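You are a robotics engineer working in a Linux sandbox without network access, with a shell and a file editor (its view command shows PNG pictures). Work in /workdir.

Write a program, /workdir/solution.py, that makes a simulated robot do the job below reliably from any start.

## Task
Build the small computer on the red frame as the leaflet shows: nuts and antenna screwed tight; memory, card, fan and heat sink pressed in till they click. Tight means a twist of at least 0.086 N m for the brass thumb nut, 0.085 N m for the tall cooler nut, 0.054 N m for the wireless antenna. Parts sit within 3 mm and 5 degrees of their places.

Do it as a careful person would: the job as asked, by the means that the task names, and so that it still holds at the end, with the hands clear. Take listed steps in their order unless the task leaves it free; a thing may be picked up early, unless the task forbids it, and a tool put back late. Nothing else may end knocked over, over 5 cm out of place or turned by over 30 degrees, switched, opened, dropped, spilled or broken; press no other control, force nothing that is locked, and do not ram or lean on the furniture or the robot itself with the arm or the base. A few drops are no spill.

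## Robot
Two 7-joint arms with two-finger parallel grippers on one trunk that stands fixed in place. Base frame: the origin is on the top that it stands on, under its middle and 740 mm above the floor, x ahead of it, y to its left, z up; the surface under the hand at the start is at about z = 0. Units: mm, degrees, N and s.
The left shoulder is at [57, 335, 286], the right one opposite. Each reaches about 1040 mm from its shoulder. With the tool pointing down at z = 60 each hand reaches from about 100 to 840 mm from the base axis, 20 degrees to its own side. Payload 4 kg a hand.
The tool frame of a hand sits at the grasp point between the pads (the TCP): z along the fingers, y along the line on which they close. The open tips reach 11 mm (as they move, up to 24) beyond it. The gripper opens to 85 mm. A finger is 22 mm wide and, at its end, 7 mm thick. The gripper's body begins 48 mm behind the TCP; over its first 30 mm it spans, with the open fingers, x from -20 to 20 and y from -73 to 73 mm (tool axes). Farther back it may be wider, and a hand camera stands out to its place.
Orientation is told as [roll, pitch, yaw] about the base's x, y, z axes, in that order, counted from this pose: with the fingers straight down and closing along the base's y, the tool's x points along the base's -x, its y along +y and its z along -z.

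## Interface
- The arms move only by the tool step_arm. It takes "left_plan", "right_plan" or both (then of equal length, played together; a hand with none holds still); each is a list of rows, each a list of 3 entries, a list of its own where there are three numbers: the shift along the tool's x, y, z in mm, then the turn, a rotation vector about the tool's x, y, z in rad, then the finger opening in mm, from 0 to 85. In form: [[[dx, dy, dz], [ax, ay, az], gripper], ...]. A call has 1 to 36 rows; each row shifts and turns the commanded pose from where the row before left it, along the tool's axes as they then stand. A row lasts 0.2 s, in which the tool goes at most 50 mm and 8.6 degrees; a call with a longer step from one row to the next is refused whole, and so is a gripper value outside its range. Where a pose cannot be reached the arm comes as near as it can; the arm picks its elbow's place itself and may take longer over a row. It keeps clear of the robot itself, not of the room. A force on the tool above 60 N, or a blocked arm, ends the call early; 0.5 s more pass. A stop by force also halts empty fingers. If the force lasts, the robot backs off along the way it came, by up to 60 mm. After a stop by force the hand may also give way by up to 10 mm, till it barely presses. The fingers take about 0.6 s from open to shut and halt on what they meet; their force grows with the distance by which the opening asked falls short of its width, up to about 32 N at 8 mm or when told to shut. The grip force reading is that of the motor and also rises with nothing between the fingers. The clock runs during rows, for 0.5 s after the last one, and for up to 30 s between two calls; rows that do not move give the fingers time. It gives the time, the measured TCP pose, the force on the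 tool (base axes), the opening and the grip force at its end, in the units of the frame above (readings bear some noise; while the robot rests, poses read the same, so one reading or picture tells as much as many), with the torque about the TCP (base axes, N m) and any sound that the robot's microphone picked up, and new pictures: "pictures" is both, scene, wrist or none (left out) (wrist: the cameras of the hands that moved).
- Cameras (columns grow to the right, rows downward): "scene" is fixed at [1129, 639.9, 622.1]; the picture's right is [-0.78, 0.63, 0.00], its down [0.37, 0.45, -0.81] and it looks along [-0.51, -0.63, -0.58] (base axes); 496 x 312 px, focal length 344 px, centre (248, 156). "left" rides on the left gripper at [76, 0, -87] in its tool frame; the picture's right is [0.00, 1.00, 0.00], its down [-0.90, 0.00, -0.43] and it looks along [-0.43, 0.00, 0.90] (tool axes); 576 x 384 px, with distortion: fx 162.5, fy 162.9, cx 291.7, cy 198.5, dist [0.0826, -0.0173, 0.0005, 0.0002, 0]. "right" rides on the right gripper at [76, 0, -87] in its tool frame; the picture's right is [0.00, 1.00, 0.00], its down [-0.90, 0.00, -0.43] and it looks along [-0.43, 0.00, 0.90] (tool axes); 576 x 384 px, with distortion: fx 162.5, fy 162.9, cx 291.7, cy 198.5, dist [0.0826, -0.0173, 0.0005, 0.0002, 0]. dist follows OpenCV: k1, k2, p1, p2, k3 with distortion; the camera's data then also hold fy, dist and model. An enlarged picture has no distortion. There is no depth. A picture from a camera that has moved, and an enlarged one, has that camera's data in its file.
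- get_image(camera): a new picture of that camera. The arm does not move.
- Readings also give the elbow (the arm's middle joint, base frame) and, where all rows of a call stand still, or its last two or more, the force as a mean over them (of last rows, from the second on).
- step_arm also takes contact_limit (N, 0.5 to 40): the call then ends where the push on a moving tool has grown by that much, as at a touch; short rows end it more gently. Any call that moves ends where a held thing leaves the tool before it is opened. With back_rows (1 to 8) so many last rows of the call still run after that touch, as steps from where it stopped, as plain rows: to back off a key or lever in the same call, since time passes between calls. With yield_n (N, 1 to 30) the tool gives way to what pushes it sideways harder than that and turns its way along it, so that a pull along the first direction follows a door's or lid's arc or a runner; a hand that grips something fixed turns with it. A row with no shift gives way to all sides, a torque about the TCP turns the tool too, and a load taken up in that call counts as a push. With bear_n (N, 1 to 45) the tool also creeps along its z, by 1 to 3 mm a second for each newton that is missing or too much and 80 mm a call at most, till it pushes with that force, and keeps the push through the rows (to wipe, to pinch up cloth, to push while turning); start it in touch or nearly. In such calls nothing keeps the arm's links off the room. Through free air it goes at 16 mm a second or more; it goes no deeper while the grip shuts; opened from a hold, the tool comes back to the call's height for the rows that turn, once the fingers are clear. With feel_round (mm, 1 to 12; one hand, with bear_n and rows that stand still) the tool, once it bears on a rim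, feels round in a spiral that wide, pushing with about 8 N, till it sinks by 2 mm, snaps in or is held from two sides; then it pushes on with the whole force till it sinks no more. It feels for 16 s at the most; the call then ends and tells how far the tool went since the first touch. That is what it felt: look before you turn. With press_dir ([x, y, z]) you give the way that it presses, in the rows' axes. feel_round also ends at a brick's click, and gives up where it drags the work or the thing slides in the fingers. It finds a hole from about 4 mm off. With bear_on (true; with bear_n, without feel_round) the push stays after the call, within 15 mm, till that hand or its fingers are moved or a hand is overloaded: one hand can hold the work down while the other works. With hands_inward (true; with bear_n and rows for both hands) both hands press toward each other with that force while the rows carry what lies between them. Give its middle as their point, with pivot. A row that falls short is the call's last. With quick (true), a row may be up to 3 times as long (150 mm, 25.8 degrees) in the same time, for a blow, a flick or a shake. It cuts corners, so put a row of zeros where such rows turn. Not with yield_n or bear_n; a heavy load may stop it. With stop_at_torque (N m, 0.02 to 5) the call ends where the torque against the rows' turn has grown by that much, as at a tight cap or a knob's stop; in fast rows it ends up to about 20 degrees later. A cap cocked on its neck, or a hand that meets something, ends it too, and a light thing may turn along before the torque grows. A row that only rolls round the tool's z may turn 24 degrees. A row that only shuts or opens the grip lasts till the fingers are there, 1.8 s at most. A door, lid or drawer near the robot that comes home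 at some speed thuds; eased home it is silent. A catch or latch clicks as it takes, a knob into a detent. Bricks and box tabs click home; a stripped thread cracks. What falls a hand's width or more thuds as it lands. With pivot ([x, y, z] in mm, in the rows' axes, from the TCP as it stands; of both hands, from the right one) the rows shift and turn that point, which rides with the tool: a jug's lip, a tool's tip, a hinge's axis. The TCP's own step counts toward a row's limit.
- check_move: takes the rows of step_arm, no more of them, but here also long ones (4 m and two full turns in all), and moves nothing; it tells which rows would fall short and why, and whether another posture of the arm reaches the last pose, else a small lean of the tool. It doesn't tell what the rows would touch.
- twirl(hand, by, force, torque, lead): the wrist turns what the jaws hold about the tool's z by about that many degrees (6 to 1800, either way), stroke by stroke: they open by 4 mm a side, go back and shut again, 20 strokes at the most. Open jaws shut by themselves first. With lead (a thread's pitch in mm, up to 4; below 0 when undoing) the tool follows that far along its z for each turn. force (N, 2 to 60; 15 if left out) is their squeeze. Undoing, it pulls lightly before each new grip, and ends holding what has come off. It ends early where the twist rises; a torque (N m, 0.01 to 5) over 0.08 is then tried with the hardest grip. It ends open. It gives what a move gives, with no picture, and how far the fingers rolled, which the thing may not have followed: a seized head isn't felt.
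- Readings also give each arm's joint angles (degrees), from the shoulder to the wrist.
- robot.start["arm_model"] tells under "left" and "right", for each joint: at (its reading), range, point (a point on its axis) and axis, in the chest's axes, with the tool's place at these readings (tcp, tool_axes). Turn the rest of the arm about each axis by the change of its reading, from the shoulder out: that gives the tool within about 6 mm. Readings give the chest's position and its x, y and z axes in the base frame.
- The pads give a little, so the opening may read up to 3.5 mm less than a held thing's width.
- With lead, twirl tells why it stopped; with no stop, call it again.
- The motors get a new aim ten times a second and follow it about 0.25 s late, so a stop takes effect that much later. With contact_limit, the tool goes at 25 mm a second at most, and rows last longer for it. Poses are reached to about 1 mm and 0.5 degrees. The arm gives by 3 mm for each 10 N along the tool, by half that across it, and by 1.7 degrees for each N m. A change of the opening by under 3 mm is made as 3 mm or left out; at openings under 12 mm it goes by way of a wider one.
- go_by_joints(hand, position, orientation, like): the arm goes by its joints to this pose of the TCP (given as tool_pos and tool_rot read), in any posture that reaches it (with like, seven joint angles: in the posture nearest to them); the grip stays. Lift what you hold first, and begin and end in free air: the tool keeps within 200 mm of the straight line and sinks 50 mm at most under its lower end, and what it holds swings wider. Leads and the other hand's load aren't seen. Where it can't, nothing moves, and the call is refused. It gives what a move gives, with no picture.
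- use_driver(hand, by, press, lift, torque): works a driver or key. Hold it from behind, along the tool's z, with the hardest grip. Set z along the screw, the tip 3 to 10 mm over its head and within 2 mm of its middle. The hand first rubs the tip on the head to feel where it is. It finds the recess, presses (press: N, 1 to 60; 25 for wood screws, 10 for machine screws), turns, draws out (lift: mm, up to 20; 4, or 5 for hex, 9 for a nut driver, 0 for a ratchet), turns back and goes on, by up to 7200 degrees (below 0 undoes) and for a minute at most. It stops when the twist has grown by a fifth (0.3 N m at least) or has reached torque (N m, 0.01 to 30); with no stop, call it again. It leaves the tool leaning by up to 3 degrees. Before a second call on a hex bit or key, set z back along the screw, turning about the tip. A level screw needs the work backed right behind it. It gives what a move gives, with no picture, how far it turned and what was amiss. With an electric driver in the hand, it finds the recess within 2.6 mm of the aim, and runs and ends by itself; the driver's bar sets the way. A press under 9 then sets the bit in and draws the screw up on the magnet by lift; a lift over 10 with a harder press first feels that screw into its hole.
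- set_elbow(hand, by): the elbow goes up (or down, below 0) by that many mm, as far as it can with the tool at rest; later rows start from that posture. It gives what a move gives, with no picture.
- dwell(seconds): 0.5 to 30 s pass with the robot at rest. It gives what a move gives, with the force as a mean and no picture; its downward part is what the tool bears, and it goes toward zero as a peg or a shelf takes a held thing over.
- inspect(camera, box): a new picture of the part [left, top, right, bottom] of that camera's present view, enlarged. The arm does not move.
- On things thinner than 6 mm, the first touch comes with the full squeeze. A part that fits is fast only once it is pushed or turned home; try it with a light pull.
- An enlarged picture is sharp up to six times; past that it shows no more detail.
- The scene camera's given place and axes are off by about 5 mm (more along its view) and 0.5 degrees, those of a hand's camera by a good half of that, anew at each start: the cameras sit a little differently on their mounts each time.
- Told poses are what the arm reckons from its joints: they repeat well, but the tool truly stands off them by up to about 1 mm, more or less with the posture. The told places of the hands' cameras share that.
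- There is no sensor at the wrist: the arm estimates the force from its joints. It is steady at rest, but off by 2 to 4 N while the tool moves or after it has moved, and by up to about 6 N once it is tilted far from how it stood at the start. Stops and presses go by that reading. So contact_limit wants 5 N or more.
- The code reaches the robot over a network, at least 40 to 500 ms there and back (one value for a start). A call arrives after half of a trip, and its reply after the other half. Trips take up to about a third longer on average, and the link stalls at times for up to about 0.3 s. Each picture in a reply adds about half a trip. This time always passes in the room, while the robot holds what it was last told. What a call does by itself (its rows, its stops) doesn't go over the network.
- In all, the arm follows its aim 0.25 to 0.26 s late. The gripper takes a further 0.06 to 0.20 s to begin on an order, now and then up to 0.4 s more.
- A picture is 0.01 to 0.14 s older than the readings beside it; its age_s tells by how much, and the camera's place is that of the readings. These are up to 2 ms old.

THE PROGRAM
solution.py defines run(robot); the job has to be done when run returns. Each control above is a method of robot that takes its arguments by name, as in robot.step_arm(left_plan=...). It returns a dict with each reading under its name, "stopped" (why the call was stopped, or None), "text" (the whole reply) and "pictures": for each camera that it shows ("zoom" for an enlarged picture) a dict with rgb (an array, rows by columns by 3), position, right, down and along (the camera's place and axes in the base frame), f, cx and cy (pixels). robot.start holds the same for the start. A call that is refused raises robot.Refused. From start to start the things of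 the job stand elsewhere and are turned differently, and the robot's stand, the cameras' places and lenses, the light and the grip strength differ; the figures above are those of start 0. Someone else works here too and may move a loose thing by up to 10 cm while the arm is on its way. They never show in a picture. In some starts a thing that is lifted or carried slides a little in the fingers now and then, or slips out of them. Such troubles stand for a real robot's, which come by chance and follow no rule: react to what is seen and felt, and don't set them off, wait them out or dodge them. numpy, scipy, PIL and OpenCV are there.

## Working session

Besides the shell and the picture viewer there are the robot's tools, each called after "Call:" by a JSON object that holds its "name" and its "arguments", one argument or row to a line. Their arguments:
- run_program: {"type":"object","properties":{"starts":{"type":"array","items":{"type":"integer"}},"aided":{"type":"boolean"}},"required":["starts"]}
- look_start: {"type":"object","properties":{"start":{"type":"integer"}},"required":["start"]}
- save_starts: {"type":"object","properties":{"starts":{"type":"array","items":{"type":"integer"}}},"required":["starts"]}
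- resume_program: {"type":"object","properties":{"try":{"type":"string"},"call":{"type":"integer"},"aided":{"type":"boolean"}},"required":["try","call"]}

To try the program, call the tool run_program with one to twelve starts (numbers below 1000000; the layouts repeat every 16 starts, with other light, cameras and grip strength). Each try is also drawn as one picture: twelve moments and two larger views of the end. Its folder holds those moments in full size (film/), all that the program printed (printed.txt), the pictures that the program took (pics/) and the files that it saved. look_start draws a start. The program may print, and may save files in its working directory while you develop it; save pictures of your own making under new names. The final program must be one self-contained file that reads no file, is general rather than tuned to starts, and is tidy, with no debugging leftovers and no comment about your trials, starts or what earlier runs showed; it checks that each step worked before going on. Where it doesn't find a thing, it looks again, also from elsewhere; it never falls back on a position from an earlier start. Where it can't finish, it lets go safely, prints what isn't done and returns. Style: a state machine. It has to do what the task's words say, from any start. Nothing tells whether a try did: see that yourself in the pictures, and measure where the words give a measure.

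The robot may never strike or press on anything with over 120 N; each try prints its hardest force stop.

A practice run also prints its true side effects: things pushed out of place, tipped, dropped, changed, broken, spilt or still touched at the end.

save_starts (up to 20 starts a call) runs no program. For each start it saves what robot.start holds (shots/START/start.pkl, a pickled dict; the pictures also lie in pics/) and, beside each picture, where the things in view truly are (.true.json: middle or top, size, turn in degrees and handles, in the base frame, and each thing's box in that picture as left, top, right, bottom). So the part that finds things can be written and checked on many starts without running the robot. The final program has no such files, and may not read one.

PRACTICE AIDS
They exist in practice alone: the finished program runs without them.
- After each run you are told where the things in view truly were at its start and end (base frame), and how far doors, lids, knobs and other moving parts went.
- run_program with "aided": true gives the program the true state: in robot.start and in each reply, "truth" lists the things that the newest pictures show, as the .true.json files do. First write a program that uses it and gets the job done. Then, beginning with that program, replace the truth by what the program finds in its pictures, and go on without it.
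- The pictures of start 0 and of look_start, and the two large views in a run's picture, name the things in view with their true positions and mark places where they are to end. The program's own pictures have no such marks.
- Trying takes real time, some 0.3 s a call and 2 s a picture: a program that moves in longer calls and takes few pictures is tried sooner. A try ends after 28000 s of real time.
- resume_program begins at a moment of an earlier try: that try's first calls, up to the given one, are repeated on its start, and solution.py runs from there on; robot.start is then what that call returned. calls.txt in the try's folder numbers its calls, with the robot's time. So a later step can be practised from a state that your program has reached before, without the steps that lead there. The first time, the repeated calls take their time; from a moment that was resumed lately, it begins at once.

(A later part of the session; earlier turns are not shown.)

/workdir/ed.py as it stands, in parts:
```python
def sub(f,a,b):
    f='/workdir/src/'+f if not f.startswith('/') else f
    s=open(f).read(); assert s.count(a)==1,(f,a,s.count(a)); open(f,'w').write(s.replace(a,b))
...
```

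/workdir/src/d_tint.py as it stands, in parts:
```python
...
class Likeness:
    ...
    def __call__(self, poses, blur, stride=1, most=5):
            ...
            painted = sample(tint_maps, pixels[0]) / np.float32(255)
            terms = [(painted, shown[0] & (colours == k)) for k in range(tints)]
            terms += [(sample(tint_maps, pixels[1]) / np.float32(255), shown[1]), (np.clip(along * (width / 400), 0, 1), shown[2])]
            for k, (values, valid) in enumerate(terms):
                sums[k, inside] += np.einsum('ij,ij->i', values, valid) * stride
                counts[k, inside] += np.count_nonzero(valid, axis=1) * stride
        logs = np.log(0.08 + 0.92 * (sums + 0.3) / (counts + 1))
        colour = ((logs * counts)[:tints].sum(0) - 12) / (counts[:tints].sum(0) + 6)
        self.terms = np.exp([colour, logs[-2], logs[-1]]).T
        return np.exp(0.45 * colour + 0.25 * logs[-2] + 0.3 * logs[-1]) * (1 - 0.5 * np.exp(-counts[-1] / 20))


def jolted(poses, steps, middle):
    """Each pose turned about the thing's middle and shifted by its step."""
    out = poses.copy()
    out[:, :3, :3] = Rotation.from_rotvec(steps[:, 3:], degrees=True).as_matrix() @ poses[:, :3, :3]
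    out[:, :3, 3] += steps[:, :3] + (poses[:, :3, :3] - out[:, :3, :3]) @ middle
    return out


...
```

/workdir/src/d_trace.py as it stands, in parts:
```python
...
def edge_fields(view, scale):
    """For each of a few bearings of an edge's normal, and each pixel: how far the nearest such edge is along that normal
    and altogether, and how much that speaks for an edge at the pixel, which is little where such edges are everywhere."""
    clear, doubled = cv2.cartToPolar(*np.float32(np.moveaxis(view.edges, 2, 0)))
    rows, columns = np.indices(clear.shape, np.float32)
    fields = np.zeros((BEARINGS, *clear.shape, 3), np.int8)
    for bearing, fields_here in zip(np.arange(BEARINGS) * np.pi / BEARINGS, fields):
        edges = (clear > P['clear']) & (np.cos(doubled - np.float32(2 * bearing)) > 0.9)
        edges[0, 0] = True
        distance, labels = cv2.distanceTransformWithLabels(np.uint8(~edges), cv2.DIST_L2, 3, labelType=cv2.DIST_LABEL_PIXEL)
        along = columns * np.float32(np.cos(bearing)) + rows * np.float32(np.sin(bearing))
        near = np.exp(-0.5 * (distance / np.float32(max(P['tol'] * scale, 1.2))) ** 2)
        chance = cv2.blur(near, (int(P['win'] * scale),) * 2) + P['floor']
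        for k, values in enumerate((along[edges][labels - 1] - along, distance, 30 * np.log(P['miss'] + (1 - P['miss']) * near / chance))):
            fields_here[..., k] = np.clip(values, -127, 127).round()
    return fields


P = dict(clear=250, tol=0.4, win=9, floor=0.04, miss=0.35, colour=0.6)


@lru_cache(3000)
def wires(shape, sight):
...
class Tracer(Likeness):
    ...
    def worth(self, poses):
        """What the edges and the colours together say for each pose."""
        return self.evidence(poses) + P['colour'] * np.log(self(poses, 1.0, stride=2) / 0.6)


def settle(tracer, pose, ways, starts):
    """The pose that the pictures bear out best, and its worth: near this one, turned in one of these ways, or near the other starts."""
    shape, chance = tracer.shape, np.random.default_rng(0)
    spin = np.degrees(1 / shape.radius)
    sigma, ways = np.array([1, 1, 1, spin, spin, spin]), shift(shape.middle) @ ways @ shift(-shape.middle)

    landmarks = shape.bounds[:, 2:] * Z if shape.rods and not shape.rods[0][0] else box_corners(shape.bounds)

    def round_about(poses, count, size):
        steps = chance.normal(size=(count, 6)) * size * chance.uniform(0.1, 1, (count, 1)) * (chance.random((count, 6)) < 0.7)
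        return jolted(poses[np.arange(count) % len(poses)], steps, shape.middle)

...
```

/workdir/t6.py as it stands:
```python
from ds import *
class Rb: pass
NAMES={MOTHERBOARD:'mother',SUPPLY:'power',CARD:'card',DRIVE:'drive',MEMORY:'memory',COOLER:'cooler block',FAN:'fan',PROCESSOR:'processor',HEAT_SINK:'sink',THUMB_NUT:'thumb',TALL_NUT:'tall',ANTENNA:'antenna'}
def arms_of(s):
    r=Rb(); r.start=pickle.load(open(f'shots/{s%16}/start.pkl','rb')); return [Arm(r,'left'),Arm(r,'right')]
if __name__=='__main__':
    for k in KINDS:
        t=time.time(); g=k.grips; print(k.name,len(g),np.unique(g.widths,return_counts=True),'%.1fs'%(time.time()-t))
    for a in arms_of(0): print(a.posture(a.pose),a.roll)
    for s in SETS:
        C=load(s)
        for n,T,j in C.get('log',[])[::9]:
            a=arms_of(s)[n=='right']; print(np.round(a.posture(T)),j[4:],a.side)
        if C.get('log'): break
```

```bash
cd /workdir && cat src/j_build.py; cat y1.py dev_head.py subsets.txt build.sh
```

```text
# --------------------------------------------------------------------------
# The state machine.
# --------------------------------------------------------------------------

class Builder:
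    """Each state is a method that does one thing, checks it and returns the next state; a setback leads to recover()."""

    MOST_STATES = 600
    MOST_SETBACKS = 7       # in one step

    def __init__(self, robot):
        self.robot, self.bench = robot, Bench()
        self.crew = Crew(robot, self.bench)
        self.scout = Scout(robot, self.crew, self.bench)
        self.steps, self.arm = list(STEPS), self.crew.arms[0]
        self.part = self.leg = self.failed = None
        self.setbacks = self.turned = 0

    def run(self):
        state = self.prepare
        for _ in range(self.MOST_STATES):
            try:
                state = state()
            except (Trouble, self.robot.Refused) as trouble:
                state = self.set_back(state, trouble)
            if state is None:
                break
        self.finish()

    @property
    def step(self):
        return self.steps[0]

    def planner(self):
        return Planner(self.bench, self.crew, self.part, self.step)

    # -- finding the next part

    def prepare(self):
        for arm in self.crew.arms:
            arm.unwind()
        self.scout.find_frame()
        return self.survey

    def survey(self):
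        self.scout.survey()
        return self.choose

    def choose(self):
        if not self.steps:
            return None
        parts = [thing for thing in self.bench.loose if thing.kind is self.step.kind]
        if not parts:
            self.part = None
            raise Trouble('it is nowhere to be seen')
        seat = self.bench.seat(self.step)[:3, 3]
        self.part, self.turned = min(parts, key=lambda part: np.linalg.norm(part.middle - seat)), 0
        return self.locate

    def locate(self):
        if self.scout.locate(self.part):
            self.scout.check_neighbours(self.part)
            return self.pick
        self.bench.loose.remove(self.part)
        self.part = None
        raise Trouble('it is gone from where it was')

    # -- picking it up and taking it along

    def pick(self):
        part = self.part
        arm, part.pose, grip = self.planner().pick()
        self.arm = arm
        self.crew.travel(arm, arm.off(part.pose @ grip.poses[0], part), slack(grip.widths[0]))
        if not self.scout.confirm(part, arm.look_at(part.corners, 15)):
            raise Trouble('it is not where it was')
        goal = part.pose @ grip.poses[0]
        self.take(arm, grip, arm.off(goal, part), goal)
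        lifted = arm.within_reach(raised(arm.aim, 18), arm.REACH + 2)
        if arm.move(lifted, step=5, contact_limit=22):
            self.let_go(arm)
            raise Trouble('it does not come up')
        return self.carry

    def take(self, arm, grip, *way):
        """Brings the open fingers round the part and shuts them."""
        if arm.creep(*way) > 2.5:
            raise Trouble('the fingers met something')
        arm.grip(0)
        if not -4.5 < arm.opening - grip.widths[0] < 2.5:
            arm.grip(slack(max(grip.widths[0], arm.opening)))
            raise Trouble('the fingers did not shut on it')
        # The fingers centre and square the part across their faces; along them it stays where it was.
        arm.load = Load(self.part, grip, nudged(np.eye(4), gap(np.eye(4), inverse(arm.pose) @ way[-1]) * (1, 0, 1, 0, 1, 0)) @ inverse(grip.poses[0]))
        self.check_load(arm, arm.look_at(self.part.corners, 15))

    def check_load(self, arm, view):
        """Tells whether the part is still held as it was meant to be; if not, the grip is taken as it now is."""
        load = arm.load
        self.scout.follow(load, view)
        distance, angle = apart(inverse(load.pose), load.grip.poses[0])
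        if distance < 3 and angle < 4:
            return True
        load.grip = Grips(inverse(load.pose)[None], load.grip.widths, load.grip.costs)
        return False

    def carry(self):
        self.leg = self.planner().next_leg(self.arm, self.arm.load.grip)
        return {'seat': self.seat, 'rest': self.put_down, 'pass': self.pass_on}[self.leg.end]

    def put_down(self):
        arm, pose = self.arm, self.leg.pose
        self.crew.travel(arm, raised(pose, 14) @ inverse(arm.load.pose))
        if not self.check_load(arm, arm.look_at(self.part.corners, 15)):
            return self.carry
        arm.creep(raised(pose, -4) @ inverse(arm.load.pose))
        if self.part.pose[2, 3] > pose[2, 3] + 4:
            raise Trouble('something is in the way')
        self.let_go(arm)
        return self.locate

    def pass_on(self):
        giver, taker, part, grip = self.arm, self.crew.other(self.arm), self.part, self.leg.grip
        self.crew.travel(giver, self.leg.pose @ inverse(giver.load.pose))
        if not self.check_load(giver, giver.look_at(part.corners, 15)):
            return self.carry
        try:
            self.crew.cross(taker, part.pose @ grip.poses[0] @ shift(0, 0, -90), slack(grip.widths[0], 12))
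            taker.go(part.pose @ grip.poses[0] @ shift(0, 0, -40), step=20, rest=1)
            if not self.scout.confirm(part, taker.look_at(part.corners, 15), (1.5,) * 6):
                raise Trouble('the other hand does not see it')
            goal = part.pose @ grip.poses[0]
            self.take(taker, grip, goal @ shift(0, 0, -35), goal)
        except Trouble:
            taker.load = None
            taker.grip(slack(grip.widths[0], 12))
            taker.move(taker.aim @ shift(0, 0, -90), step=20)
            raise
        width, giver.load, self.arm = giver.load.grip.widths[0], None, taker
        giver.grip(slack(width))
        giver.go(giver.aim @ shift(0, 0, -70), step=20)
        self.crew.park(giver)
        self.check_load(taker, taker.look_at(part.corners, 15))
        return self.carry

    def let_go(self, arm):
        width, arm.load = arm.load.grip.widths[0], None
        arm.grip(slack(width))
        arm.go(arm.off(arm.aim, self.part), step=12)

    # -- putting it in

    def seat(self):
        arm, step, part, bench = self.arm, self.step, self.part, self.bench
        twin = at_height(inverse(bench.seat(step)) @ self.leg.pose, 0)

        def over(height):
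            return arm.within_reach(raised(bench.seat(step) @ twin, height) @ inverse(arm.load.pose), arm.REACH + 3)

        def height():
            return part.pose[2, 3] - bench.seat(step)[2, 3]

        self.crew.travel(arm, over(step.mouth + 30))
        for lower in (True, False):
            seat = bench.seat(step)[:3, 3]
            view = arm.look_at(np.vstack([part.corners, part.corners - height() * Z]), 40)
            if not self.check_load(arm, view):
                return self.carry
            if not self.scout.align([view], seat, bench.host(step)):
                raise Trouble('the frame is not where it was')
            if lower:
                arm.go(over(step.mouth + 5), step=12, rest=2)
        arm.heard.clear()
        arm.creep(over(step.mouth + 4), over(step.rest - 4))
        lead_in = step.mouth - step.rest
        if height() > step.rest + 0.5 * lead_in:
            felt = arm.feel_round()
            if height() > step.rest + (0.85 if felt else 0.65) * lead_in:
                raise Trouble('it does not go in')
        if step.thread and height() < step.rest - 2.8:
            raise Trouble('it went down beside its thread')
        for force in (20, 26) if step.press_at else ():
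            if not self.clicked:
                arm.push(force)
        self.let_go(arm)
        return self.mount if step.press_at and self.clicked else self.verify

    @property
    def clicked(self):
        return any(re.search('snap|click', sound) for sound in self.arm.heard)

    def verify(self):
        part, step = self.part, self.step
        views = self.scout.examine(part)
        if not self.scout.align(views, part.middle, self.bench.host(step)):
            raise Trouble('the frame is not where it was')
        if not self.scout.match(part, views):
            raise Trouble('it is not to be seen in its place')
        aside, over, angle = part.kind.offset(part.pose, self.bench.seat(step))
        if aside > 2.2 or over > step.rest + 2.2 or angle > (12 if step.thread else 3.5):
            raise Trouble(f'it sits {aside:.1f} mm aside, {over:.1f} mm high and {angle:.0f} degrees off')
        return self.screw if step.thread else self.press if step.press_at else self.mount

    def press(self):
        """Presses a part home from above with the shut fingers."""
        arm, part = self.arm, self.part
        poses = np.array([arm.aimed(carry(part.pose, self.step.press_at), tip_reach(0), roll) for roll in range(-120, 121, 30)])
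        pose = poses[np.argmax(np.minimum(self.bench.relief(part).headroom(poses, hand_skin(0.0, 0.0), 3), 6) - arm.effort(poses))]
        self.crew.travel(arm, arm.within_reach(raised(pose, 14), arm.REACH + 2), 0)
        arm.heard.clear()
        arm.creep(raised(pose, -6))
        for force in (24, 32, 40):
            if not self.clicked:
                arm.push(force)
        arm.go(raised(pose, 14))
        if not self.clicked:
            raise Trouble('it does not click')
        return self.mount

    def screw(self):
        """Runs a nut most of the way down in long strokes, and tightens it by feel."""
        step, thread, part = self.step, self.step.thread, self.part
        middle = (thread.tips + thread.top) / 2

        def grasp(arm, roll):
            return arm.aimed(carry(self.bench.seat(step), middle * Z), tip_reach(thread.width) - middle + thread.tips, roll)

        arm = self.arm = min(self.crew.arms, key=lambda arm: angle_between(grasp(arm, 0)[:3, 2], -Z) + 2 * (arm is not self.arm))
        self.crew.travel(arm, arm.off(grasp(arm, -100), part), slack(thread.width))
        if not self.scout.align([arm.look_at(part.corners, 45)], part.middle):
            raise Trouble('the frame is not where it was')
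        if arm.creep(arm.off(grasp(arm, -100), part), grasp(arm, -100)) > 2.5:
            raise Trouble('the fingers met something')
        free_run = 360 * step.rest / thread.pitch - 350
        for _ in range(12):
            degrees = min(160 - arm.roll, free_run - self.turned)
            if degrees > 20:
                self.turned += degrees
                arm.stroke(degrees, arm.roll + degrees + (160 if free_run - self.turned > 20 else 60), thread.width, thread.pitch)
        stops = 0
        for _ in range(6):
            arm.go(grasp(arm, arm.posture(arm.aim)[3]), step=5)
            self.turned += 1
            stops = (stops + 1) * arm.twirl(by=720, force=15, torque=thread.torque, lead=thread.pitch)
            if stops == 2:
                arm.go(arm.off(arm.aim, part), step=12)
                return self.mount
        raise Trouble('it does not get tight')

    def mount(self):
        part, step = self.part, self.steps.pop(0)
        seat = self.bench.seat(step)
        part.pose = seat if step.thread or step.press_at else at_height(part.shape.levelled(part.pose), seat[2, 3])
        self.bench.loose.remove(part)
        self.bench.mounted.append(part)
        self.part, self.setbacks = None, 0
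        return self.choose

    # -- when something goes wrong

    def set_back(self, state, trouble):
        self.setbacks += 1
        print(f'{self.step.kind.name}, {state.__name__}: {trouble}')
        if state != self.recover:
            self.failed = state
        if isinstance(trouble, Dropped):
            self.arm.load = None
            floor = self.bench.relief(self.part).heights(self.part.middle)
            self.part.pose = self.part.shape.rested(self.part.pose, float(floor))
        return self.recover if self.setbacks <= self.MOST_SETBACKS else None

    def recover(self):
        arm, failed = self.arm, self.failed
        if not arm.load and arm.asked < arm.opening:
            arm.grip(slack(arm.opening))
        if failed in (self.seat, self.verify, self.press, self.screw):
            self.scout.check_frame(arm)
        if arm.load:
            return self.carry
        if failed == self.prepare:
            return self.prepare
        if self.part is None:
            return self.survey
        return self.screw if self.turned else self.locate

    def finish(self):
        """Puts down what is still held, takes the hands away and tells what isn't done."""
        for action in (self.unload, *(partial(self.crew.park, arm) for arm in (self.arm, self.crew.other(self.arm)))):
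            try:
                action()
            except (Trouble, self.robot.Refused) as trouble:
                print(f'while finishing: {trouble}')
        left = [step.kind.name for step in self.steps]
        print('Not done: ' + ', '.join(left) + '.' if left else 'The computer is built.')

    def unload(self):
        arm, part = self.arm, self.part
        if arm.load:
            points, room = self.bench.clearings
            free = self.bench.relief(part).heights(points, part.shape.radius) <= MAT_TOP
            spot = points[np.argmax(np.minimum(room, part.shape.radius + 30) * free - np.linalg.norm(points - part.middle, axis=1) / 50)]
            pose = part.shape.rested(shift(spot - part.middle) @ part.pose, spot[2])
            self.crew.travel(arm, arm.within_reach(raised(pose, 30) @ inverse(arm.load.pose)))
            arm.creep(raised(arm.aim, -45))
            self.let_go(arm)


def run(robot):
    Builder(robot).run()

START=int(os.getcwd().split('start')[-1]) if 'start' in os.getcwd() else 0
SUBSETS=eval(open('/workdir/subsets.txt').read())
def run(robot):
    w=Watched(robot,1500,SUBSETS['minutes']); B=Builder(w); sc=B.scout; D=open('D.pkl','wb'); pics=[0]; t00=time.time()
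    if START in SUBSETS: B.steps=[STEPS[k] for k in SUBSETS[START]]
    B.MOST_SETBACKS=SUBSETS.get('setbacks',7)
    look=Arm.look
    def numbered(a,box): v=look(a,box); v.n=pics[0]; pics[0]+=1; return v
    Arm.look=numbered
    def snap():
        b=B.bench; tag=lambda t:(t.kind.name if t.kind else 'leaflet' if t.shape is LEAFLET else 'holder '+next(k.name for k in KINDS if k.holder is t.shape),t.pose,b.fixtures.index(t.holder) if t.holder else None)
        return dict(frame=b.frame.pose,mat=b.mat and b.mat.pose,fixtures=[tag(t) for t in b.fixtures],loose=[tag(t) for t in b.loose],mounted=[tag(t) for t in b.mounted])
    bare=lambda vs:[{k:x for k,x in frozen(v).items() if k!='rgb'} for v in vs]
    def record(**k): pickle.dump(dict(k,truth=w.truth,call=w.n),D); D.flush()
    def wrap(name,f): real=getattr(sc,name); setattr(sc,name,lambda *a,**k:f(real,*a,**k))
    def match(real,t,vs,**k):
        s0,p=snap(),t.pose; r=real(t,vs,**k); record(f='match',bench=s0,kind=t.kind.name,pose=p,views=bare(vs),out=t.pose,ok=r,k=k)
        w.say('  MATCH',t.kind.name,r,'pic',vs[0].n,'%.2f'%sc.likeness(t,vs)(t.pose[None],.7)[0],t.middle,true_error(w,t)); return r
    def confirm(real,t,v,*a):
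        s0,p=snap(),t.pose; r=real(t,v,*a); record(f='confirm',bench=s0,kind=t.kind.name,pose=p,views=bare([v]),out=t.pose,ok=r)
        w.say('  CONFIRM',r,'pic',v.n,'%.2f'%sc.likeness(t,[v])(t.pose[None],.7)[0],'moved',gap(p,t.pose),true_error(w,t)); return r
    def follow(real,l,v):
        p,s=l.pose,l.shown; r=real(l,v); record(f='follow',kind=l.part.kind.name,pose=p,shown=s,width=l.grip.widths[0],views=bare([v]),out=l.pose)
        w.say('  FOLLOW pic',v.n,'slid %.1f %.1f'%r,'shown-pose',gap(l.pose@shift(l.part.shape.middle),l.shown@shift(l.part.shape.middle)),true_error(w,l.part)); return r
    def align(real,vs,pt,host=None):
        s0,p=snap(),B.bench.frame.pose; r=real(vs,pt,host); record(f='align',bench=s0,point=pt,views=bare(vs),out=B.bench.frame.pose,ok=r)
        w.say('  ALIGN',r,'pic',vs[0].n,'sup %.2f'%last[0],'by',carry(B.bench.frame.pose@inverse(p),pt)-pt,'frame',gap(np.eye(4),B.bench.frame.pose)[[0,1,2,5]],*[true_error(w,t) for t in B.bench.mounted[:1]]); return r
    def candidates(real,kind,*a,**k):
        r=real(kind,*a,**k); keep,w.truth=w.truth,list(w.seen.values()); w.say('  CAND',kind.name,[('%.2f'%c,carry(p,kind.shape.middle).round().tolist(),true_error(w,Thing(kind.shape,p,kind))[:18]) for p,c in r]); w.truth=keep; return r
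    for n,f in dict(match=match,confirm=confirm,follow=follow,align=align,candidates=candidates).items(): wrap(n,f)
    last=[0]; adj=adjust
    def noted(*a): r=adj(*a); last[0]=r[1]; return r
    globals()['adjust']=noted
    def spy(name):
        real=getattr(Builder,name)
        def f(*a):
            w.say('==',name,B.steps and B.step.kind.name,'t%.0f real %.0f'%(w.t,time.time()-t00),*a[1:2]*(name=='set_back'))
            if name=='let_go' and B.steps: w.say('  HEIGHT %.1f'%(B.part.pose[2,3]-B.bench.seat(B.step)[2,3]),'rest',B.step.rest,B.arm.heard)
            try: r=real(B,*a)
            except (Trouble,w.Refused): raise
            except Exception as e: w.say(traceback.format_exc()); print(traceback.format_exc()[-300:]); raise Trouble('BUG')
            if name=='set_back' and r is None and START in SUBSETS and len(B.steps)>1 and B.step.kind not in(MOTHERBOARD,COOLER):
                B.unload(); B.steps.pop(0); B.setbacks=0; B.part=None; return B.choose
            return r
        f.__name__=name; setattr(B,name,f)
    for n in 'prepare survey choose locate pick carry put_down pass_on seat let_go verify press screw mount set_back recover'.split(): spy(n)
    try: B.run()
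    except Watchdog: print('WATCHDOG at',B.steps and B.step.kind.name,len(B.steps),'left')
    except Exception: print(traceback.format_exc()[-400:])
    import resource; print('t %.0f real %.0f cpu %.0f rss %d pics %d'%(w.t,time.time()-t00,time.process_time(),resource.getrusage(0).ru_maxrss/1e3,pics[0]))


# ======== development harness ========
import os, pickle, sys, time, traceback
np.set_printoptions(precision=1, suppress=True, linewidth=200)
TRUE_NAMES={MOTHERBOARD:'mother',SUPPLY:'power',CARD:'card',DRIVE:'drive',MEMORY:'memory',COOLER:'cooler block',FAN:'fan',PROCESSOR:'processor',HEAT_SINK:'sink',THUMB_NUT:'thumb',TALL_NUT:'tall',ANTENNA:'antenna'}
class Watchdog(BaseException): pass
class Watched:
    """Counts calls and real time; logs; keeps the newest truth."""
    def __init__(s,robot,calls,minutes):
        s.r,s.left,s.end=robot,calls,time.time()+60*minutes; s.start,s.Refused=robot.start,robot.Refused; s.truth=[]; s.n=0; s.t=0
        s.log=open('log.txt','w'); s.seen={}
    def say(s,*a): print(*a,file=s.log,flush=True)
    def __getattr__(s,name):
        def call(**k):
            s.n+=1
            if s.n>s.left or time.time()>s.end: raise Watchdog()
            try: r=getattr(s.r,name)(**k)
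            except s.Refused as e: s.say('#%d'%s.n,name,'REFUSED',e); raise
            s.t=r.get('time',s.t); t=r.get('truth')
            if t is not None and r.get('pictures'):
                s.truth=t if isinstance(t,list) else t['things']
                for x in s.truth: s.seen[(x['name'],tuple(x['centre']))]=x
            h=k.get('hand') or k.get('camera') or ('left' if 'left_plan' in k else 'right')
            if name!='inspect' and h!='scene':
                extra=' | '.join(l for l in r['text'].split('\n') if not re.match(r'(left|right)_|chest|time|(left|right) joints|truth',l)).split('; the commanded')[0][:230]
                s.say('#%d t%.0f'%(s.n,s.t),name[:5],h[0],len(k.get(h+'_plan',())),{a:b for a,b in k.items() if a in('contact_limit','bear_n','feel_round','torque','by')} or '',r[h+'_tool_pos'],r[h+'_tool_rot'],'F',r[h+'_force'],'w',r[h+'_grip_width'],'J7',r[h+'_joint angles'][6],extra)
            else: s.say('#%d t%.0f'%(s.n,s.t),name,h,k.get('box'))
            return r
        return call
def frozen(v): return {k:x for k,x in v.__dict__.items() if k not in('smooth','hsv','edges')}
def true_error(w,thing,pose=None):
    pose=thing.pose if pose is None else pose; m=carry(pose,thing.shape.middle)
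    ts=[t for t in w.truth if TRUE_NAMES.get(thing.kind,'~') in t['name']]
    if not ts: return 'no truth'
    t=min(ts,key=lambda t:np.linalg.norm(m-t['centre'])); n=thing.kind.turns
    yaw=wrapped((heading(pose[:3,0])-t['yaw']+90)*n)/n if n else 0
    return 'err %s foot %+.1f yaw %+.1f tilt %.0f/%.0f'%((m-t['centre'])[:2],thing.shape.heights(pose)[0]-t['foot_top_z'][0],yaw,angle_between(pose[:3,2],Z),t['tilt'])
def dump_bench(b):
    tag=lambda t:(t.kind.name if t.kind else None,t.shape.bounds,t.pose)
    return dict(frame=b.frame.pose,mat=b.mat.pose,fixtures=[tag(t) for t in b.fixtures],loose=[tag(t) for t in b.loose],mounted=[tag(t) for t in b.mounted])
{'minutes':21,'setbacks':2,
 32:[0,1,2,3], 35:[0,3,4,5,8], 34:[0,9,10,12,11], 44:[13,14,15,0,12], 45:[0,1,2], 41:[0,4,5,6,7,8], 37:[0,12,11,13,15,9]}
#!/bin/sh
cd /workdir
if [ -n "$1" ]; then cat src/*.py dev_head.py $1 > solution.py; else cat src/*.py > solution.py; fi
python3 -m py_compile solution.py
```

```bash
cd /workdir && cat dr.py dq.py t29.py t22.py ed.py; ls runs | tail -12; ls runs/017_start44; nproc; free -m
```

```text
from ds2 import *
def records(run):
    out=[]; f=open(f'/workdir/runs/{run}/D.pkl','rb')
    while True:
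        try: out.append(pickle.load(f))
        except Exception: break
    for r in out: r['run']=run
    return out
_z={}
def views_of(r):
    z=_z.setdefault(r['run'],zooms(r['run']))
    return [revive(dict(d,rgb=np.array(Image.open(z[d['n']]).convert('RGB')))) for d in r['views']]
KIND={k.name:k for k in KINDS}
def find(run,n,f=None):
    return next(r for r in records(run) if any(v['n']==n for v in r['views']) and (f is None and r['f']!='align' or r['f']==f))
ORG={1:(-50,50),2:(-50,-50),6:(-50,-50),9:(-50,-50),4:(-100,0),7:(-100,0),15:(-100,0),10:(-100,-50),12:(-150,50)}
def origin(s): return shift(*np.add((685,-65),ORG.get(s%16,(0,0))),0)
def mounts(run):
    v=records(run)[0]['views'][0]; return inverse(v['tool'])@v['told']
def view_at(run,n,err=np.eye(4),opening=85.3):
    v=View(pic(zooms(run)[n]),err,opening=opening); v.tool=v.told@inverse(TM); v.n=n; return v
TM=mounts('017_start32')
from dr import *
RUNS=[f'017_start{s}' for s in (32,34,35,37,41,44,45)]
def raw_view(run,n,err=np.eye(4),opening=85.3,tones=None,anchor=0):
    p=pic(zooms(run)[n]); p['position']=np.add(p['position'],anchor); v=View(p,err,tones,opening=opening); v.tool=v.told@inverse(Arm.MOUNT); v.n=n; return v
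def cal(run,fresh=False):
    f=f'/workdir/v/cal_{run}.pkl'
    if fresh or not os.path.exists(f):
        s=int(run.split('start')[1]); out=[]
        for k in (0,1):
            vs=[raw_view(run,20*k+i) for i in range(5)]; c=calibrate(origin(s),vs[:4],vs[4]); out.append((*c,tone_curves(vs[:4]),carry(origin(s),FRAME.middle)-carry(c[1],FRAME.middle)))
        pickle.dump(out,open(f,'wb'))
    return pickle.load(open(f,'rb'))
_arm={}
def new_views(r):
    run=r['run']
    if not run.startswith('017'): return views_of(r)
    if run not in _arm:
        _arm[run]=[m[1] for m in re.findall(r'#(\d+) t\d+ inspect (l|r)',open(f'/workdir/runs/{run}/log.txt').read())]
    cs=[cal(run)['lr'.index(_arm[run][d['n']])] for d in r['views']]
    return [raw_view(run,d['n'],c[0],d['opening'],*c[3:]) for d,c in zip(r['views'],cs)]
def bench_of(r):
    s=r['bench']; b=Bench(); b.frame=Thing(FRAME,s['frame']); b.mat=Thing(MAT,s['mat'])
    b.fixtures=[Thing(LEAFLET if n=='leaflet' else KIND[n[7:]].holder,p) for n,p,_ in s['fixtures']]
    b.loose=[Thing(KIND[n].shape,p,KIND[n],None if h is None else b.fixtures[h]) for n,p,h in s['loose']]
    b.mounted=[Thing(KIND[n].shape,p,KIND[n]) for n,p,h in s['mounted']]
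    t=next((t for t in b.loose if 'pose' in r and t.kind.name==r['kind'] and np.allclose(t.pose,r['pose'])),None)
    if t is None and 'kind' in r: t=Thing(KIND[r['kind']].shape,r['pose'],KIND[r['kind']])
    return b,t
TRUE_NAMES={MOTHERBOARD:'mother',SUPPLY:'power',CARD:'card',DRIVE:'drive',MEMORY:'memory',COOLER:'cooler block',FAN:'fan',PROCESSOR:'processor',HEAT_SINK:'sink',THUMB_NUT:'thumb',TALL_NUT:'tall',ANTENNA:'antenna'}
def truth_of(r,kind,pose):
    m=carry(pose,kind.shape.middle); ts=[t for t in r['truth'] if TRUE_NAMES[kind] in t['name']]
    return min(ts,key=lambda t:np.linalg.norm(m-t['centre'])) if ts else None
def err_of(r,kind,pose):
    t=truth_of(r,kind,pose)
    if t is None: return None
    n=kind.turns; yaw=wrapped((heading(pose[:3,0])-t['yaw']+90)*n)/n if n else 0
    return np.r_[(carry(pose,kind.shape.middle)-t['centre'])[:2],kind.shape.heights(pose)[0]-t['foot_top_z'][0],yaw,angle_between(pose[:3,2],Z),t['tilt']]
if __name__=='__main__':
    print(Arm.MOUNT)
    for run in RUNS:
        for e,F,sup,*_ in cal(run,True): print(re.sub(' +',' ',f'{run} err {G(e)} frame {G(inverse(origin(int(run[9:])))@F)} {sup:.2f}'))
from dq import *
from m5 import closes
# match on all recorded close looks: python3 t29.py kind... ; results in v/m_<kind>.pkl
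rng=np.random.default_rng(1); m=Mock(0)
def cases(kind,old=True):
    for run in RUNS+sorted(os.path.basename(os.path.dirname(f)) for f in glob.glob('/workdir/runs/0[12][0-9]*/D.pkl') if int(f.split('/')[3][:3])>17):
        for r in records(run):
            if r['f']=='match' and r['kind']==kind.name:
                b,t=bench_of(r); yield f"{run.split('start')[1]}:{r['views'][0]['n']}",r,b,t,new_views(r),r['k']
    for k,(t,vs) in enumerate(closes(NAMES[kind],test=lambda t:t['tilt']<2) if old else ()):
        T=shift(*t['centre'][:2],t['foot_top_z'][0])@turn(Z,t['yaw']-90)
        T=jolted(T[None],rng.normal(size=(1,6))*(2,2,1.5,*(np.degrees(1.5/kind.shape.radius),)*3),kind.shape.middle)[0]
        yield f'c{k}',dict(truth=[t]),Bench(),Thing(kind.shape,T,kind),vs[:2],{}
if __name__=='__main__':
  for kind in [k for k in KINDS if any(a in k.name for a in sys.argv[1:])]:
    out=[]; Z_=[]
    for name,r,b,t,vs,k in cases(kind):
        sc=Scout(m,None,b); e0=err_of(r,kind,t.pose); t0=time.process_time(); ok=sc.match(t,vs); e=err_of(r,kind,t.pose)
        bad=e is None or np.hypot(*e[:2])>2.2 or (abs(e[2])>2.5 and not(kind.turns==0 and e[5]>20)) or abs(e[4]-e[5])>3 or (abs(e[3])>2.5 and e[5]<45)
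        if e is None: e=e0=np.full(6,99.)
        Z_.append((name,e[2],sc.worth[0],bad))
        if bad or not ok or sc.worth[0]<.4 or abs(e[4]-e[5])>.9: print(' %-7s%s w %5.2f e %5.2f L %.2f | %5.1f %5.1f z%+.1f yaw%+.1f tilt %.1f/%.0f | was %.0f %.1fs %s'%(name,' ' if ok else 'N',*sc.worth,*e,np.hypot(*e0[:2]),time.process_time()-t0,'<<<'*int(bad)),flush=True)
        out.append((name,t.pose,[{k:x for k,x in v.__dict__.items() if k not in('smooth','hsv','edges')} for v in vs],b.hiding(t) and None,bad,sc.worth))
    g=[z for z in Z_ if not z[3]]; zz=[z[1] for z in g if z[0][0]!='c']; print(kind.name,len(g),'good; worth %.2f..%.2f z %.1f +- %.1f'%(min(z[2] for z in g),max(z[2] for z in g),np.mean(zz),np.std(zz)))
    pickle.dump(out,open(f'/workdir/v/m_{kind.name.split()[-1] if "nut" not in kind.name else kind.name.split()[0]}.pkl','wb'))
from dr import *
from t6 import NAMES
import glob,os
for d in sorted(glob.glob('runs/%s_start*'%sys.argv[1])):
    run=os.path.basename(d); prev=None; line=''
    for r in records(run):
        if r['f']!='follow':
            if r['f']=='confirm': prev=None
            continue
        k=KIND[r['kind']]; tool=r['views'][0]['tool']; ts=[t for t in r['truth'] if NAMES[k] in t['name']]
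        if not ts: continue
        m=carry(tool@r['pose'],k.shape.middle); t=min(ts,key=lambda t:np.linalg.norm(m-t['centre']))
        c=carry(inverse(tool),np.array(t['centre'],float))
        if prev is not None and np.linalg.norm(c-prev)>1.6: print(run,k.name,'pic',r['views'][0]['n'],'true move in tool',(c-prev).round(1),'gravity in tool',(-tool[2,:3]).round(2),'tilt',t['tilt'])
        prev=c
print(t)
def sub(f,a,b):
    f='/workdir/src/'+f if not f.startswith('/') else f
    s=open(f).read(); assert s.count(a)==1,(f,a,s.count(a)); open(f,'w').write(s.replace(a,b))
def between(f,a,b,new):
    f='/workdir/src/'+f if not f.startswith('/') else f
    s=open(f).read(); assert s.count(a)==1,(a,s.count(a)); i=s.index(a); j=s.index(b,i+1) if b else len(s); open(f,'w').write(s[:i]+new+s[j:])
016_start27
016_start28
016_start29
016_start30
016_start31
017_start32
017_start34
017_start35
017_start37
017_start41
017_start44
017_start45
D.pkl
calls.txt
film
film.png
log.txt
pics
printed.txt
solution.py
2
               total        used        free      shared  buff/cache   available
Mem:            3984         357        3115          13         737        3626
Swap:              0           0           0
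```

```bash
cd /workdir && cat ds.py ds2.py t32.py lg.py | head -150
```

```text
import glob,pickle,json,time,sys
for f in sorted(glob.glob('/workdir/src/*.py')): exec(compile(open(f).read(),f,'exec'))
from PIL import Image
np.set_printoptions(precision=2,suppress=True,linewidth=170)
def revive(d,mount=None):
    v=View.__new__(View); v.tones=None; v.__dict__.update({k:x for k,x in d.items() if x is not None or k=='tool'})
    if mount is not None: v.pose=v.told@mount
    v.eye=v.pose[:3,3]
    return v
SETS={int(f.split('start')[1].split('/')[0]):f for f in sorted(glob.glob('/workdir/runs/*/C.pkl'))}
def load(s): return pickle.load(open(SETS[s],'rb'))
def truth(s):
    out={}
    for f in glob.glob(f'/workdir/shots/{s%16}/pics/*.true.json'):
        for t in json.load(open(f))['things']: out[(t['name'],tuple(t['centre']))]=t
    out.update(load(s)['truth']); return list(out.values())
def overlay(view,items,sc=2,fingers=True,col=(255,0,255)):
    im=cv2.resize(view.rgb,None,fx=sc,fy=sc,interpolation=cv2.INTER_CUBIC)
    for sh,T in items:
        _,px,_=visible_edges(sh,T,view,(),fingers)
        for u,v in (px+.5)*sc-.5: cv2.circle(im,(int(u*16),int(v*16)),12,col,-1,cv2.LINE_AA,4)
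    return im
def sheet(ims,cols,out='/workdir/v/a.png'):
    h=max(i.shape[0] for i in ims);w=max(i.shape[1] for i in ims);W=np.zeros((h*((len(ims)+cols-1)//cols),w*cols,3),np.uint8)
    for k,i in enumerate(ims): W[h*(k//cols):h*(k//cols)+i.shape[0],w*(k%cols):w*(k%cols)+i.shape[1]]=i
    Image.fromarray(W).save(out)
def G(T): return gap(np.eye(4),T)
def joint_measure(build,par,free,groups,sigT,reaches=(1.5,1.2,1,.8,.6,.5,.4,.4),fingers=True,sigp=1.5,quiet=False):
    """groups: list of (T,[views]) or (T,[views],others); shared shape parameters"""
    par=dict(par); Ts=[g[0] for g in groups]; n=len(free); N=n+6*len(groups)
    sig=np.array([sigp]*n+list(sigT)*len(groups),float); acc=np.zeros(N)
    for reach in reaches:
        sh=build(par); alt=[build({**par,k:par[k]+1e-3}) for k in free]; J=[];M=[];W=[];L=[]
        for gi,g in enumerate(groups):
            T=Ts[gi]
            for v in g[1]:
                eye=carry(inverse(T),v.eye); P,Tn=sh.edges(eye); pl=carry(T,P)
                keep=v.sees(pl,g[2] if len(g)>2 else (),fingers)&~piercing(T,sh.solids,pl,v.eye)
                if keep.sum()<4: continue
                px=v.project(pl[keep]); al=unit(v.project(carry(T,P[keep]+.1*Tn[keep]))-px); nn=al[:,::-1]*(1,-1)
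                lim=max(1.5,reach*v.scale(pl[keep].mean(0))); m,w=match_edges(v,px,nn,lim)
                j=np.zeros((keep.sum(),N))
                for a in range(6): j[:,n+6*gi+a]=((v.project(carry(nudged(T,np.eye(6)[a]*1e-3),P[keep]))-px)*nn).sum(1)/1e-3
                for a,s in enumerate(alt):
                    Q=s.edges(eye)[0]
                    if len(Q)==len(P): j[:,a]=((v.project(carry(T,Q[keep]))-px)*nn).sum(1)/1e-3
                J.append(j);M.append(m);W.append(w**2);L.append(np.full(len(m),lim))
        J,M,W,L=map(np.concatenate,(J,M,W,L)); st=np.zeros(N); pr=acc.copy(); pr[:n]=0
        for _ in range(6):
            tr=.3*W/(1+((M-J@st)/(.4*L))**2)**2
            st=np.linalg.solve(J.T@(J*tr[:,None])+np.diag(sig**-2),J.T@(tr*M)-pr/sig**2)
        acc+=st
        for k,d in zip(free,st): par[k]+=d
        Ts=[nudged(T,st[n+6*i:n+6*i+6]) for i,T in enumerate(Ts)]
    if not quiet: print('support %.2f'%np.mean((abs(M)<.8*L)&(W>.15)),{k:round(float(par[k]),2) for k in free})
    return par,Ts
from mock import *
import resource,os
def rss(): return round(resource.getrusage(0).ru_maxrss/1e3)
def pic(f):
    d=json.load(open(f[:-4]+'.json')); d['rgb']=np.array(Image.open(f).convert('RGB')); return d
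def zooms(run): return sorted(f for f in glob.glob(f'/workdir/runs/{run}/pics/*_zoom.png'))
FULL=[17,18,19,20,22,24,28,30,31]
def survey_set(s,run='016'):
    """bench with frame, scout, 30 views"""
    m=Mock(s); m.start['pictures']={n:pic(f'/workdir/runs/{run}_start{s}/pics/000_{n}.png') for n in('left','right','scene')}
    b=Bench(); c=Crew(m,b); sc=Scout(m,c,b); fs=zooms(f'{run}_start{s}'); cache=f'/workdir/v/cal{s}.pkl'; views=[]
    cal=pickle.load(open(cache,'rb')) if os.path.exists(cache) else {}
    if not cal: sc.find_frame(); fr=b.frame.pose
    for k,a in enumerate(c.arms):
        if a.name not in cal:
            vs=[a.view_of(pic(f)) for f in fs[20*k:20*k+5]]; cal[a.name]=calibrate(fr,vs[:4],vs[4]); fr=cal[a.name][1]
        a.mount_error=cal[a.name][0]; b.frame=Thing(FRAME,cal[a.name][1]); views+=[a.view_of(pic(f)) for f in fs[20*k+5:20*k+20]]
    pickle.dump(cal,open(cache,'wb')); return b,sc,views
from t6 import NAMES
def shot_truth(s):
    out={}
    for f in glob.glob(f'/workdir/shots/{s%16}/pics/*.true.json'):
        for t in json.load(open(f))['things']: out[(t['name'],tuple(t['centre']))]=t
    return list(out.values())
def terr(tr,kind,pose):
    m=carry(pose,kind.shape.middle); ts=[t for t in tr if NAMES[kind] in t['name']]
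    return min([np.linalg.norm(m-t['centre']) for t in ts] or [-1])
from dq import *
# overlays of match results: python3 t32.py S kind:case,case ...
S=int(sys.argv[1]); ims=[]
for a in sys.argv[2:]:
    key,names=a.split('=') ; kind=next(k for k in KINDS if key==(k.name.split()[-1] if 'nut' not in k.name else k.name.split()[0]))
    for name,T,vs,_,bad,w in pickle.load(open(f'v/m_{key}.pkl','rb')):
        if name in names.split(','):
            for v in map(revive,vs):
                px=v.project(carry(T,box_corners(kind.shape.bounds))); c=(px.min(0)+px.max(0))/2; h=np.ptp(px,axis=0).max()*.55
                im=cv2.warpAffine(v.rgb,np.array([[S/2/h,0,S/2-c[0]*S/2/h],[0,S/2/h,S/2-c[1]*S/2/h]]),(S,S),flags=cv2.INTER_CUBIC)
                for u in (visible_edges(kind.shape,T,v)[1]-c)*S/2/h+S/2: cv2.circle(im,tuple(int(x*16) for x in u),13,(255,0,255),-1,cv2.LINE_AA,4)
                cv2.putText(im,name,(2,12),0,.45,(255,255,0),1); ims.append(im)
sheet(ims,1750//S)
import sys,re
# lg.py run from_pattern_or_call to_call [all]
f=sys.argv[1]; a=int(sys.argv[2]) if len(sys.argv)>2 else 0; b=int(sys.argv[3]) if len(sys.argv)>3 else 9999; mode=sys.argv[4] if len(sys.argv)>4 else 'n'
import glob
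f=glob.glob('/workdir/runs/*%s'%f)[-1] if '/' not in f else f
n=0
for l in open(f+'/log.txt'):
    l=l.rstrip()
    m=re.match(r'#(\d+)',l)
    if m: n=int(m.group(1))
    if not a<=n<=b or 'inspect' in l: continue
    if l.startswith('  CAND') and mode!='a': l=l[:150]
    if m and mode!='a':
        if mode=='q' and not re.search('stopped|heard|REFUSED|twirl',l): continue
        if mode=='n' and not re.search("stopped|heard|REFUSED|twirl|{| 3  ",l): continue
    if mode=='q' and re.match(r'== (choose|carry|let_go|mount|locate|pick)',l): continue
    l=l.replace('the force on the tool changed by as much as was asked','touch').replace(' (left hand)','').replace(' (right hand)','').replace("{'contact_limit': ",'cl').replace('step_ ','').replace('stopped in row','STOP').replace(', ',' ').replace('shown-pose','sp').replace('the twist at the wrist rose to the torque asked for','TIGHT')
    l=re.sub(r' real \d+','',l); l=re.sub(r' +',' ',l).replace('[ ','[').replace('. ',' ').replace('.]',']')
    print(l[:230])
```

```bash
cd /workdir && cat > /tmp/e1.py <<'EOF'
from ed import *
# constants instead of the dev dict
sub('d_trace.py',"edges = (clear > P['clear']) &","edges = (clear > 250) &")
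sub('d_trace.py',"max(P['tol'] * scale, 1.2)","max(0.4 * scale, 1.2)")
sub('d_trace.py',"cv2.blur(near, (int(P['win'] * scale),) * 2) + P['floor']","cv2.blur(near, (int(9 * scale),) * 2) + 0.04")
sub('d_trace.py',"np.log(P['miss'] + (1 - P['miss']) * near / chance)","np.log(0.35 + 0.65 * near / chance)")
sub('d_trace.py',"P = dict(clear=250, tol=0.4, win=9, floor=0.04, miss=0.35, colour=0.6)\n\n\n","")
sub('d_trace.py',"P['colour'] *","0.6 *")
sub('d_tint.py',"        self.terms = np.exp([colour, logs[-2], logs[-1]]).T\n","")
sub('d_trace.py',"def settle(tracer, pose, ways, starts):",'''def round_about(shape, poses, count, size):
    """So many poses, strewn round these by about that much or less."""
    chance = np.random.default_rng(count + len(poses))
    steps = chance.normal(size=(count, 6)) * size * chance.uniform(0.1, 1, (count, 1)) * (chance.random((count, 6)) < 0.7)
    return jolted(poses[np.arange(count) % len(poses)], steps, shape.middle)


def settle(tracer, pose, ways, starts):''')
EOF
python3 /tmp/e1.py 2>&1 || PYTHONPATH=/workdir python3 /tmp/e1.py; grep -n "P\[" src/*.py; cat t37.py; sed -n 1,200p mock.py | head -120
```

```text
from dq import *
# basin test: prior displaced
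rng=np.random.default_rng(int(sys.argv[1])); m=Mock(0); tot=[]
for f in sorted(glob.glob('v/m_*.pkl')):
    key=f[4:-4]; kind=next(k for k in KINDS if key==(k.name.split()[-1] if 'nut' not in k.name else k.name.split()[0])); sh=kind.shape; line=''
    if kind not in(CARD,HEAT_SINK,MEMORY,DRIVE,COOLER,THUMB_NUT): continue
    cs=[c for c in pickle.load(open(f,'rb')) if not c[4] and c[5][0]>.28 and c[0][0]!='c']
    for name,T,vs,_,bad,w in [cs[i] for i in rng.integers(len(cs),size=8)]:
        d=np.r_[unit(rng.normal(size=3)*(1,1,.5))*14,unit(rng.normal(size=3))*min(35,np.degrees(22/sh.radius))]
        t=Thing(sh,jolted(T[None],d[None],sh.middle)[0],kind); sc=Scout(m,None,Bench()); sc.tracer=lambda t,vs,foot=sh.heights(T)[0]:Tracer(sh,vs,t.middle,[],30,foot+4,'ground' if foot<10 else 'any')
        t0=time.process_time(); ok=sc.match(t,[revive(v) for v in vs]); o=kind.offset(t.pose,T); good=ok and o[0]<2 and o[2]<4
        tot.append((good,ok and not good,time.process_time()-t0)); line+=' '+('ok' if good else name+('WRONG%.2f/%.2f(%.0f %.0f %.0f°)'%(sc.worth[0],w[0],*o) if ok else 'miss'))
    if line.count('ok')<8: print(key,line.replace(' ok',''),flush=True)
print('good, wrong, time',np.mean(tot,0))
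"""A kinematic stand-in for the robot, to catch errors before a real try."""
from ds import *
class Mock:
    class Refused(Exception): pass
    def __init__(s,k):
        s.start=pickle.load(open(f'/workdir/shots/{k%16}/start.pkl','rb')); s.arms={n:Arm(s,n) for n in('left','right')}
        s.pose={n:a.pose for n,a in s.arms.items()}; s.w=dict(left=85,right=85); s.t=0; s.j={n:a.roll for n,a in s.arms.items()}; s.calls=0
    def reply(s):
        r=dict(time=s.t,text='',stopped=None,pictures={}); s.calls+=1
        for n,T in s.pose.items():
            r[n+'_tool_pos']=T[:3,3].tolist(); r[n+'_tool_rot']=Rotation.from_matrix(T[:3,:3]@DOWNWARD[:3,:3]).as_euler('xyz',degrees=True).tolist()
            r[n+'_grip_width']=s.w[n]; r[n+'_force']=[0,0,0]; r[n+'_joint angles']=[0]*6+[s.j[n]*s.arms[n].side]
        return r
    def step_arm(s,**k):
        for n in s.pose:
            rows=k.get(n+'_plan')
            if rows is None: continue
            assert 1<=len(rows)<=36
            for d,a,g in rows:
                assert np.linalg.norm(d)<=50 and 0<=g<=85 and (np.degrees(np.linalg.norm(a))<=8.6 or (abs(a[0])+abs(a[1])==0 and np.degrees(abs(a[2]))<=24)),(d,a,g)
                s.pose[n]=s.pose[n]@shift(d)@turn(np.degrees(a)); s.w[n]=g; s.t+=.2
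                st,tw,be,ro=s.arms[n].posture(s.pose[n]); s.j[n]+=wrapped(ro-s.j[n])
                if st>735 or st<250 or abs(s.j[n])>170 or be<12 or be>120: print('  LIMIT',n,s.pose[n][:3,3].round(),np.round([st,tw,be,s.j[n]]))
        s.t+=.8; return s.reply()
    def go_by_joints(s,hand,position,orientation,like):
        T=shift(position); T[:3,:3]=Rotation.from_euler('xyz',orientation,degrees=True).as_matrix()@DOWNWARD[:3,:3]; s.pose[hand]=T; s.j[hand]=s.arms[hand].posture(T)[3]; return s.reply()
    def inspect(s,camera,box):
        assert 0<=box[0]<box[2]<=576 and 0<=box[1]<box[3]<=384,box
        c=s.pose[camera]@s.arms[camera].told_mount; r=s.reply()
        r['pictures']['zoom']=dict(rgb=np.zeros((384,576,3),np.uint8),f=300,cx=288,cy=192,position=c[:3,3],down=c[:3,1],along=c[:3,2]); return r
```

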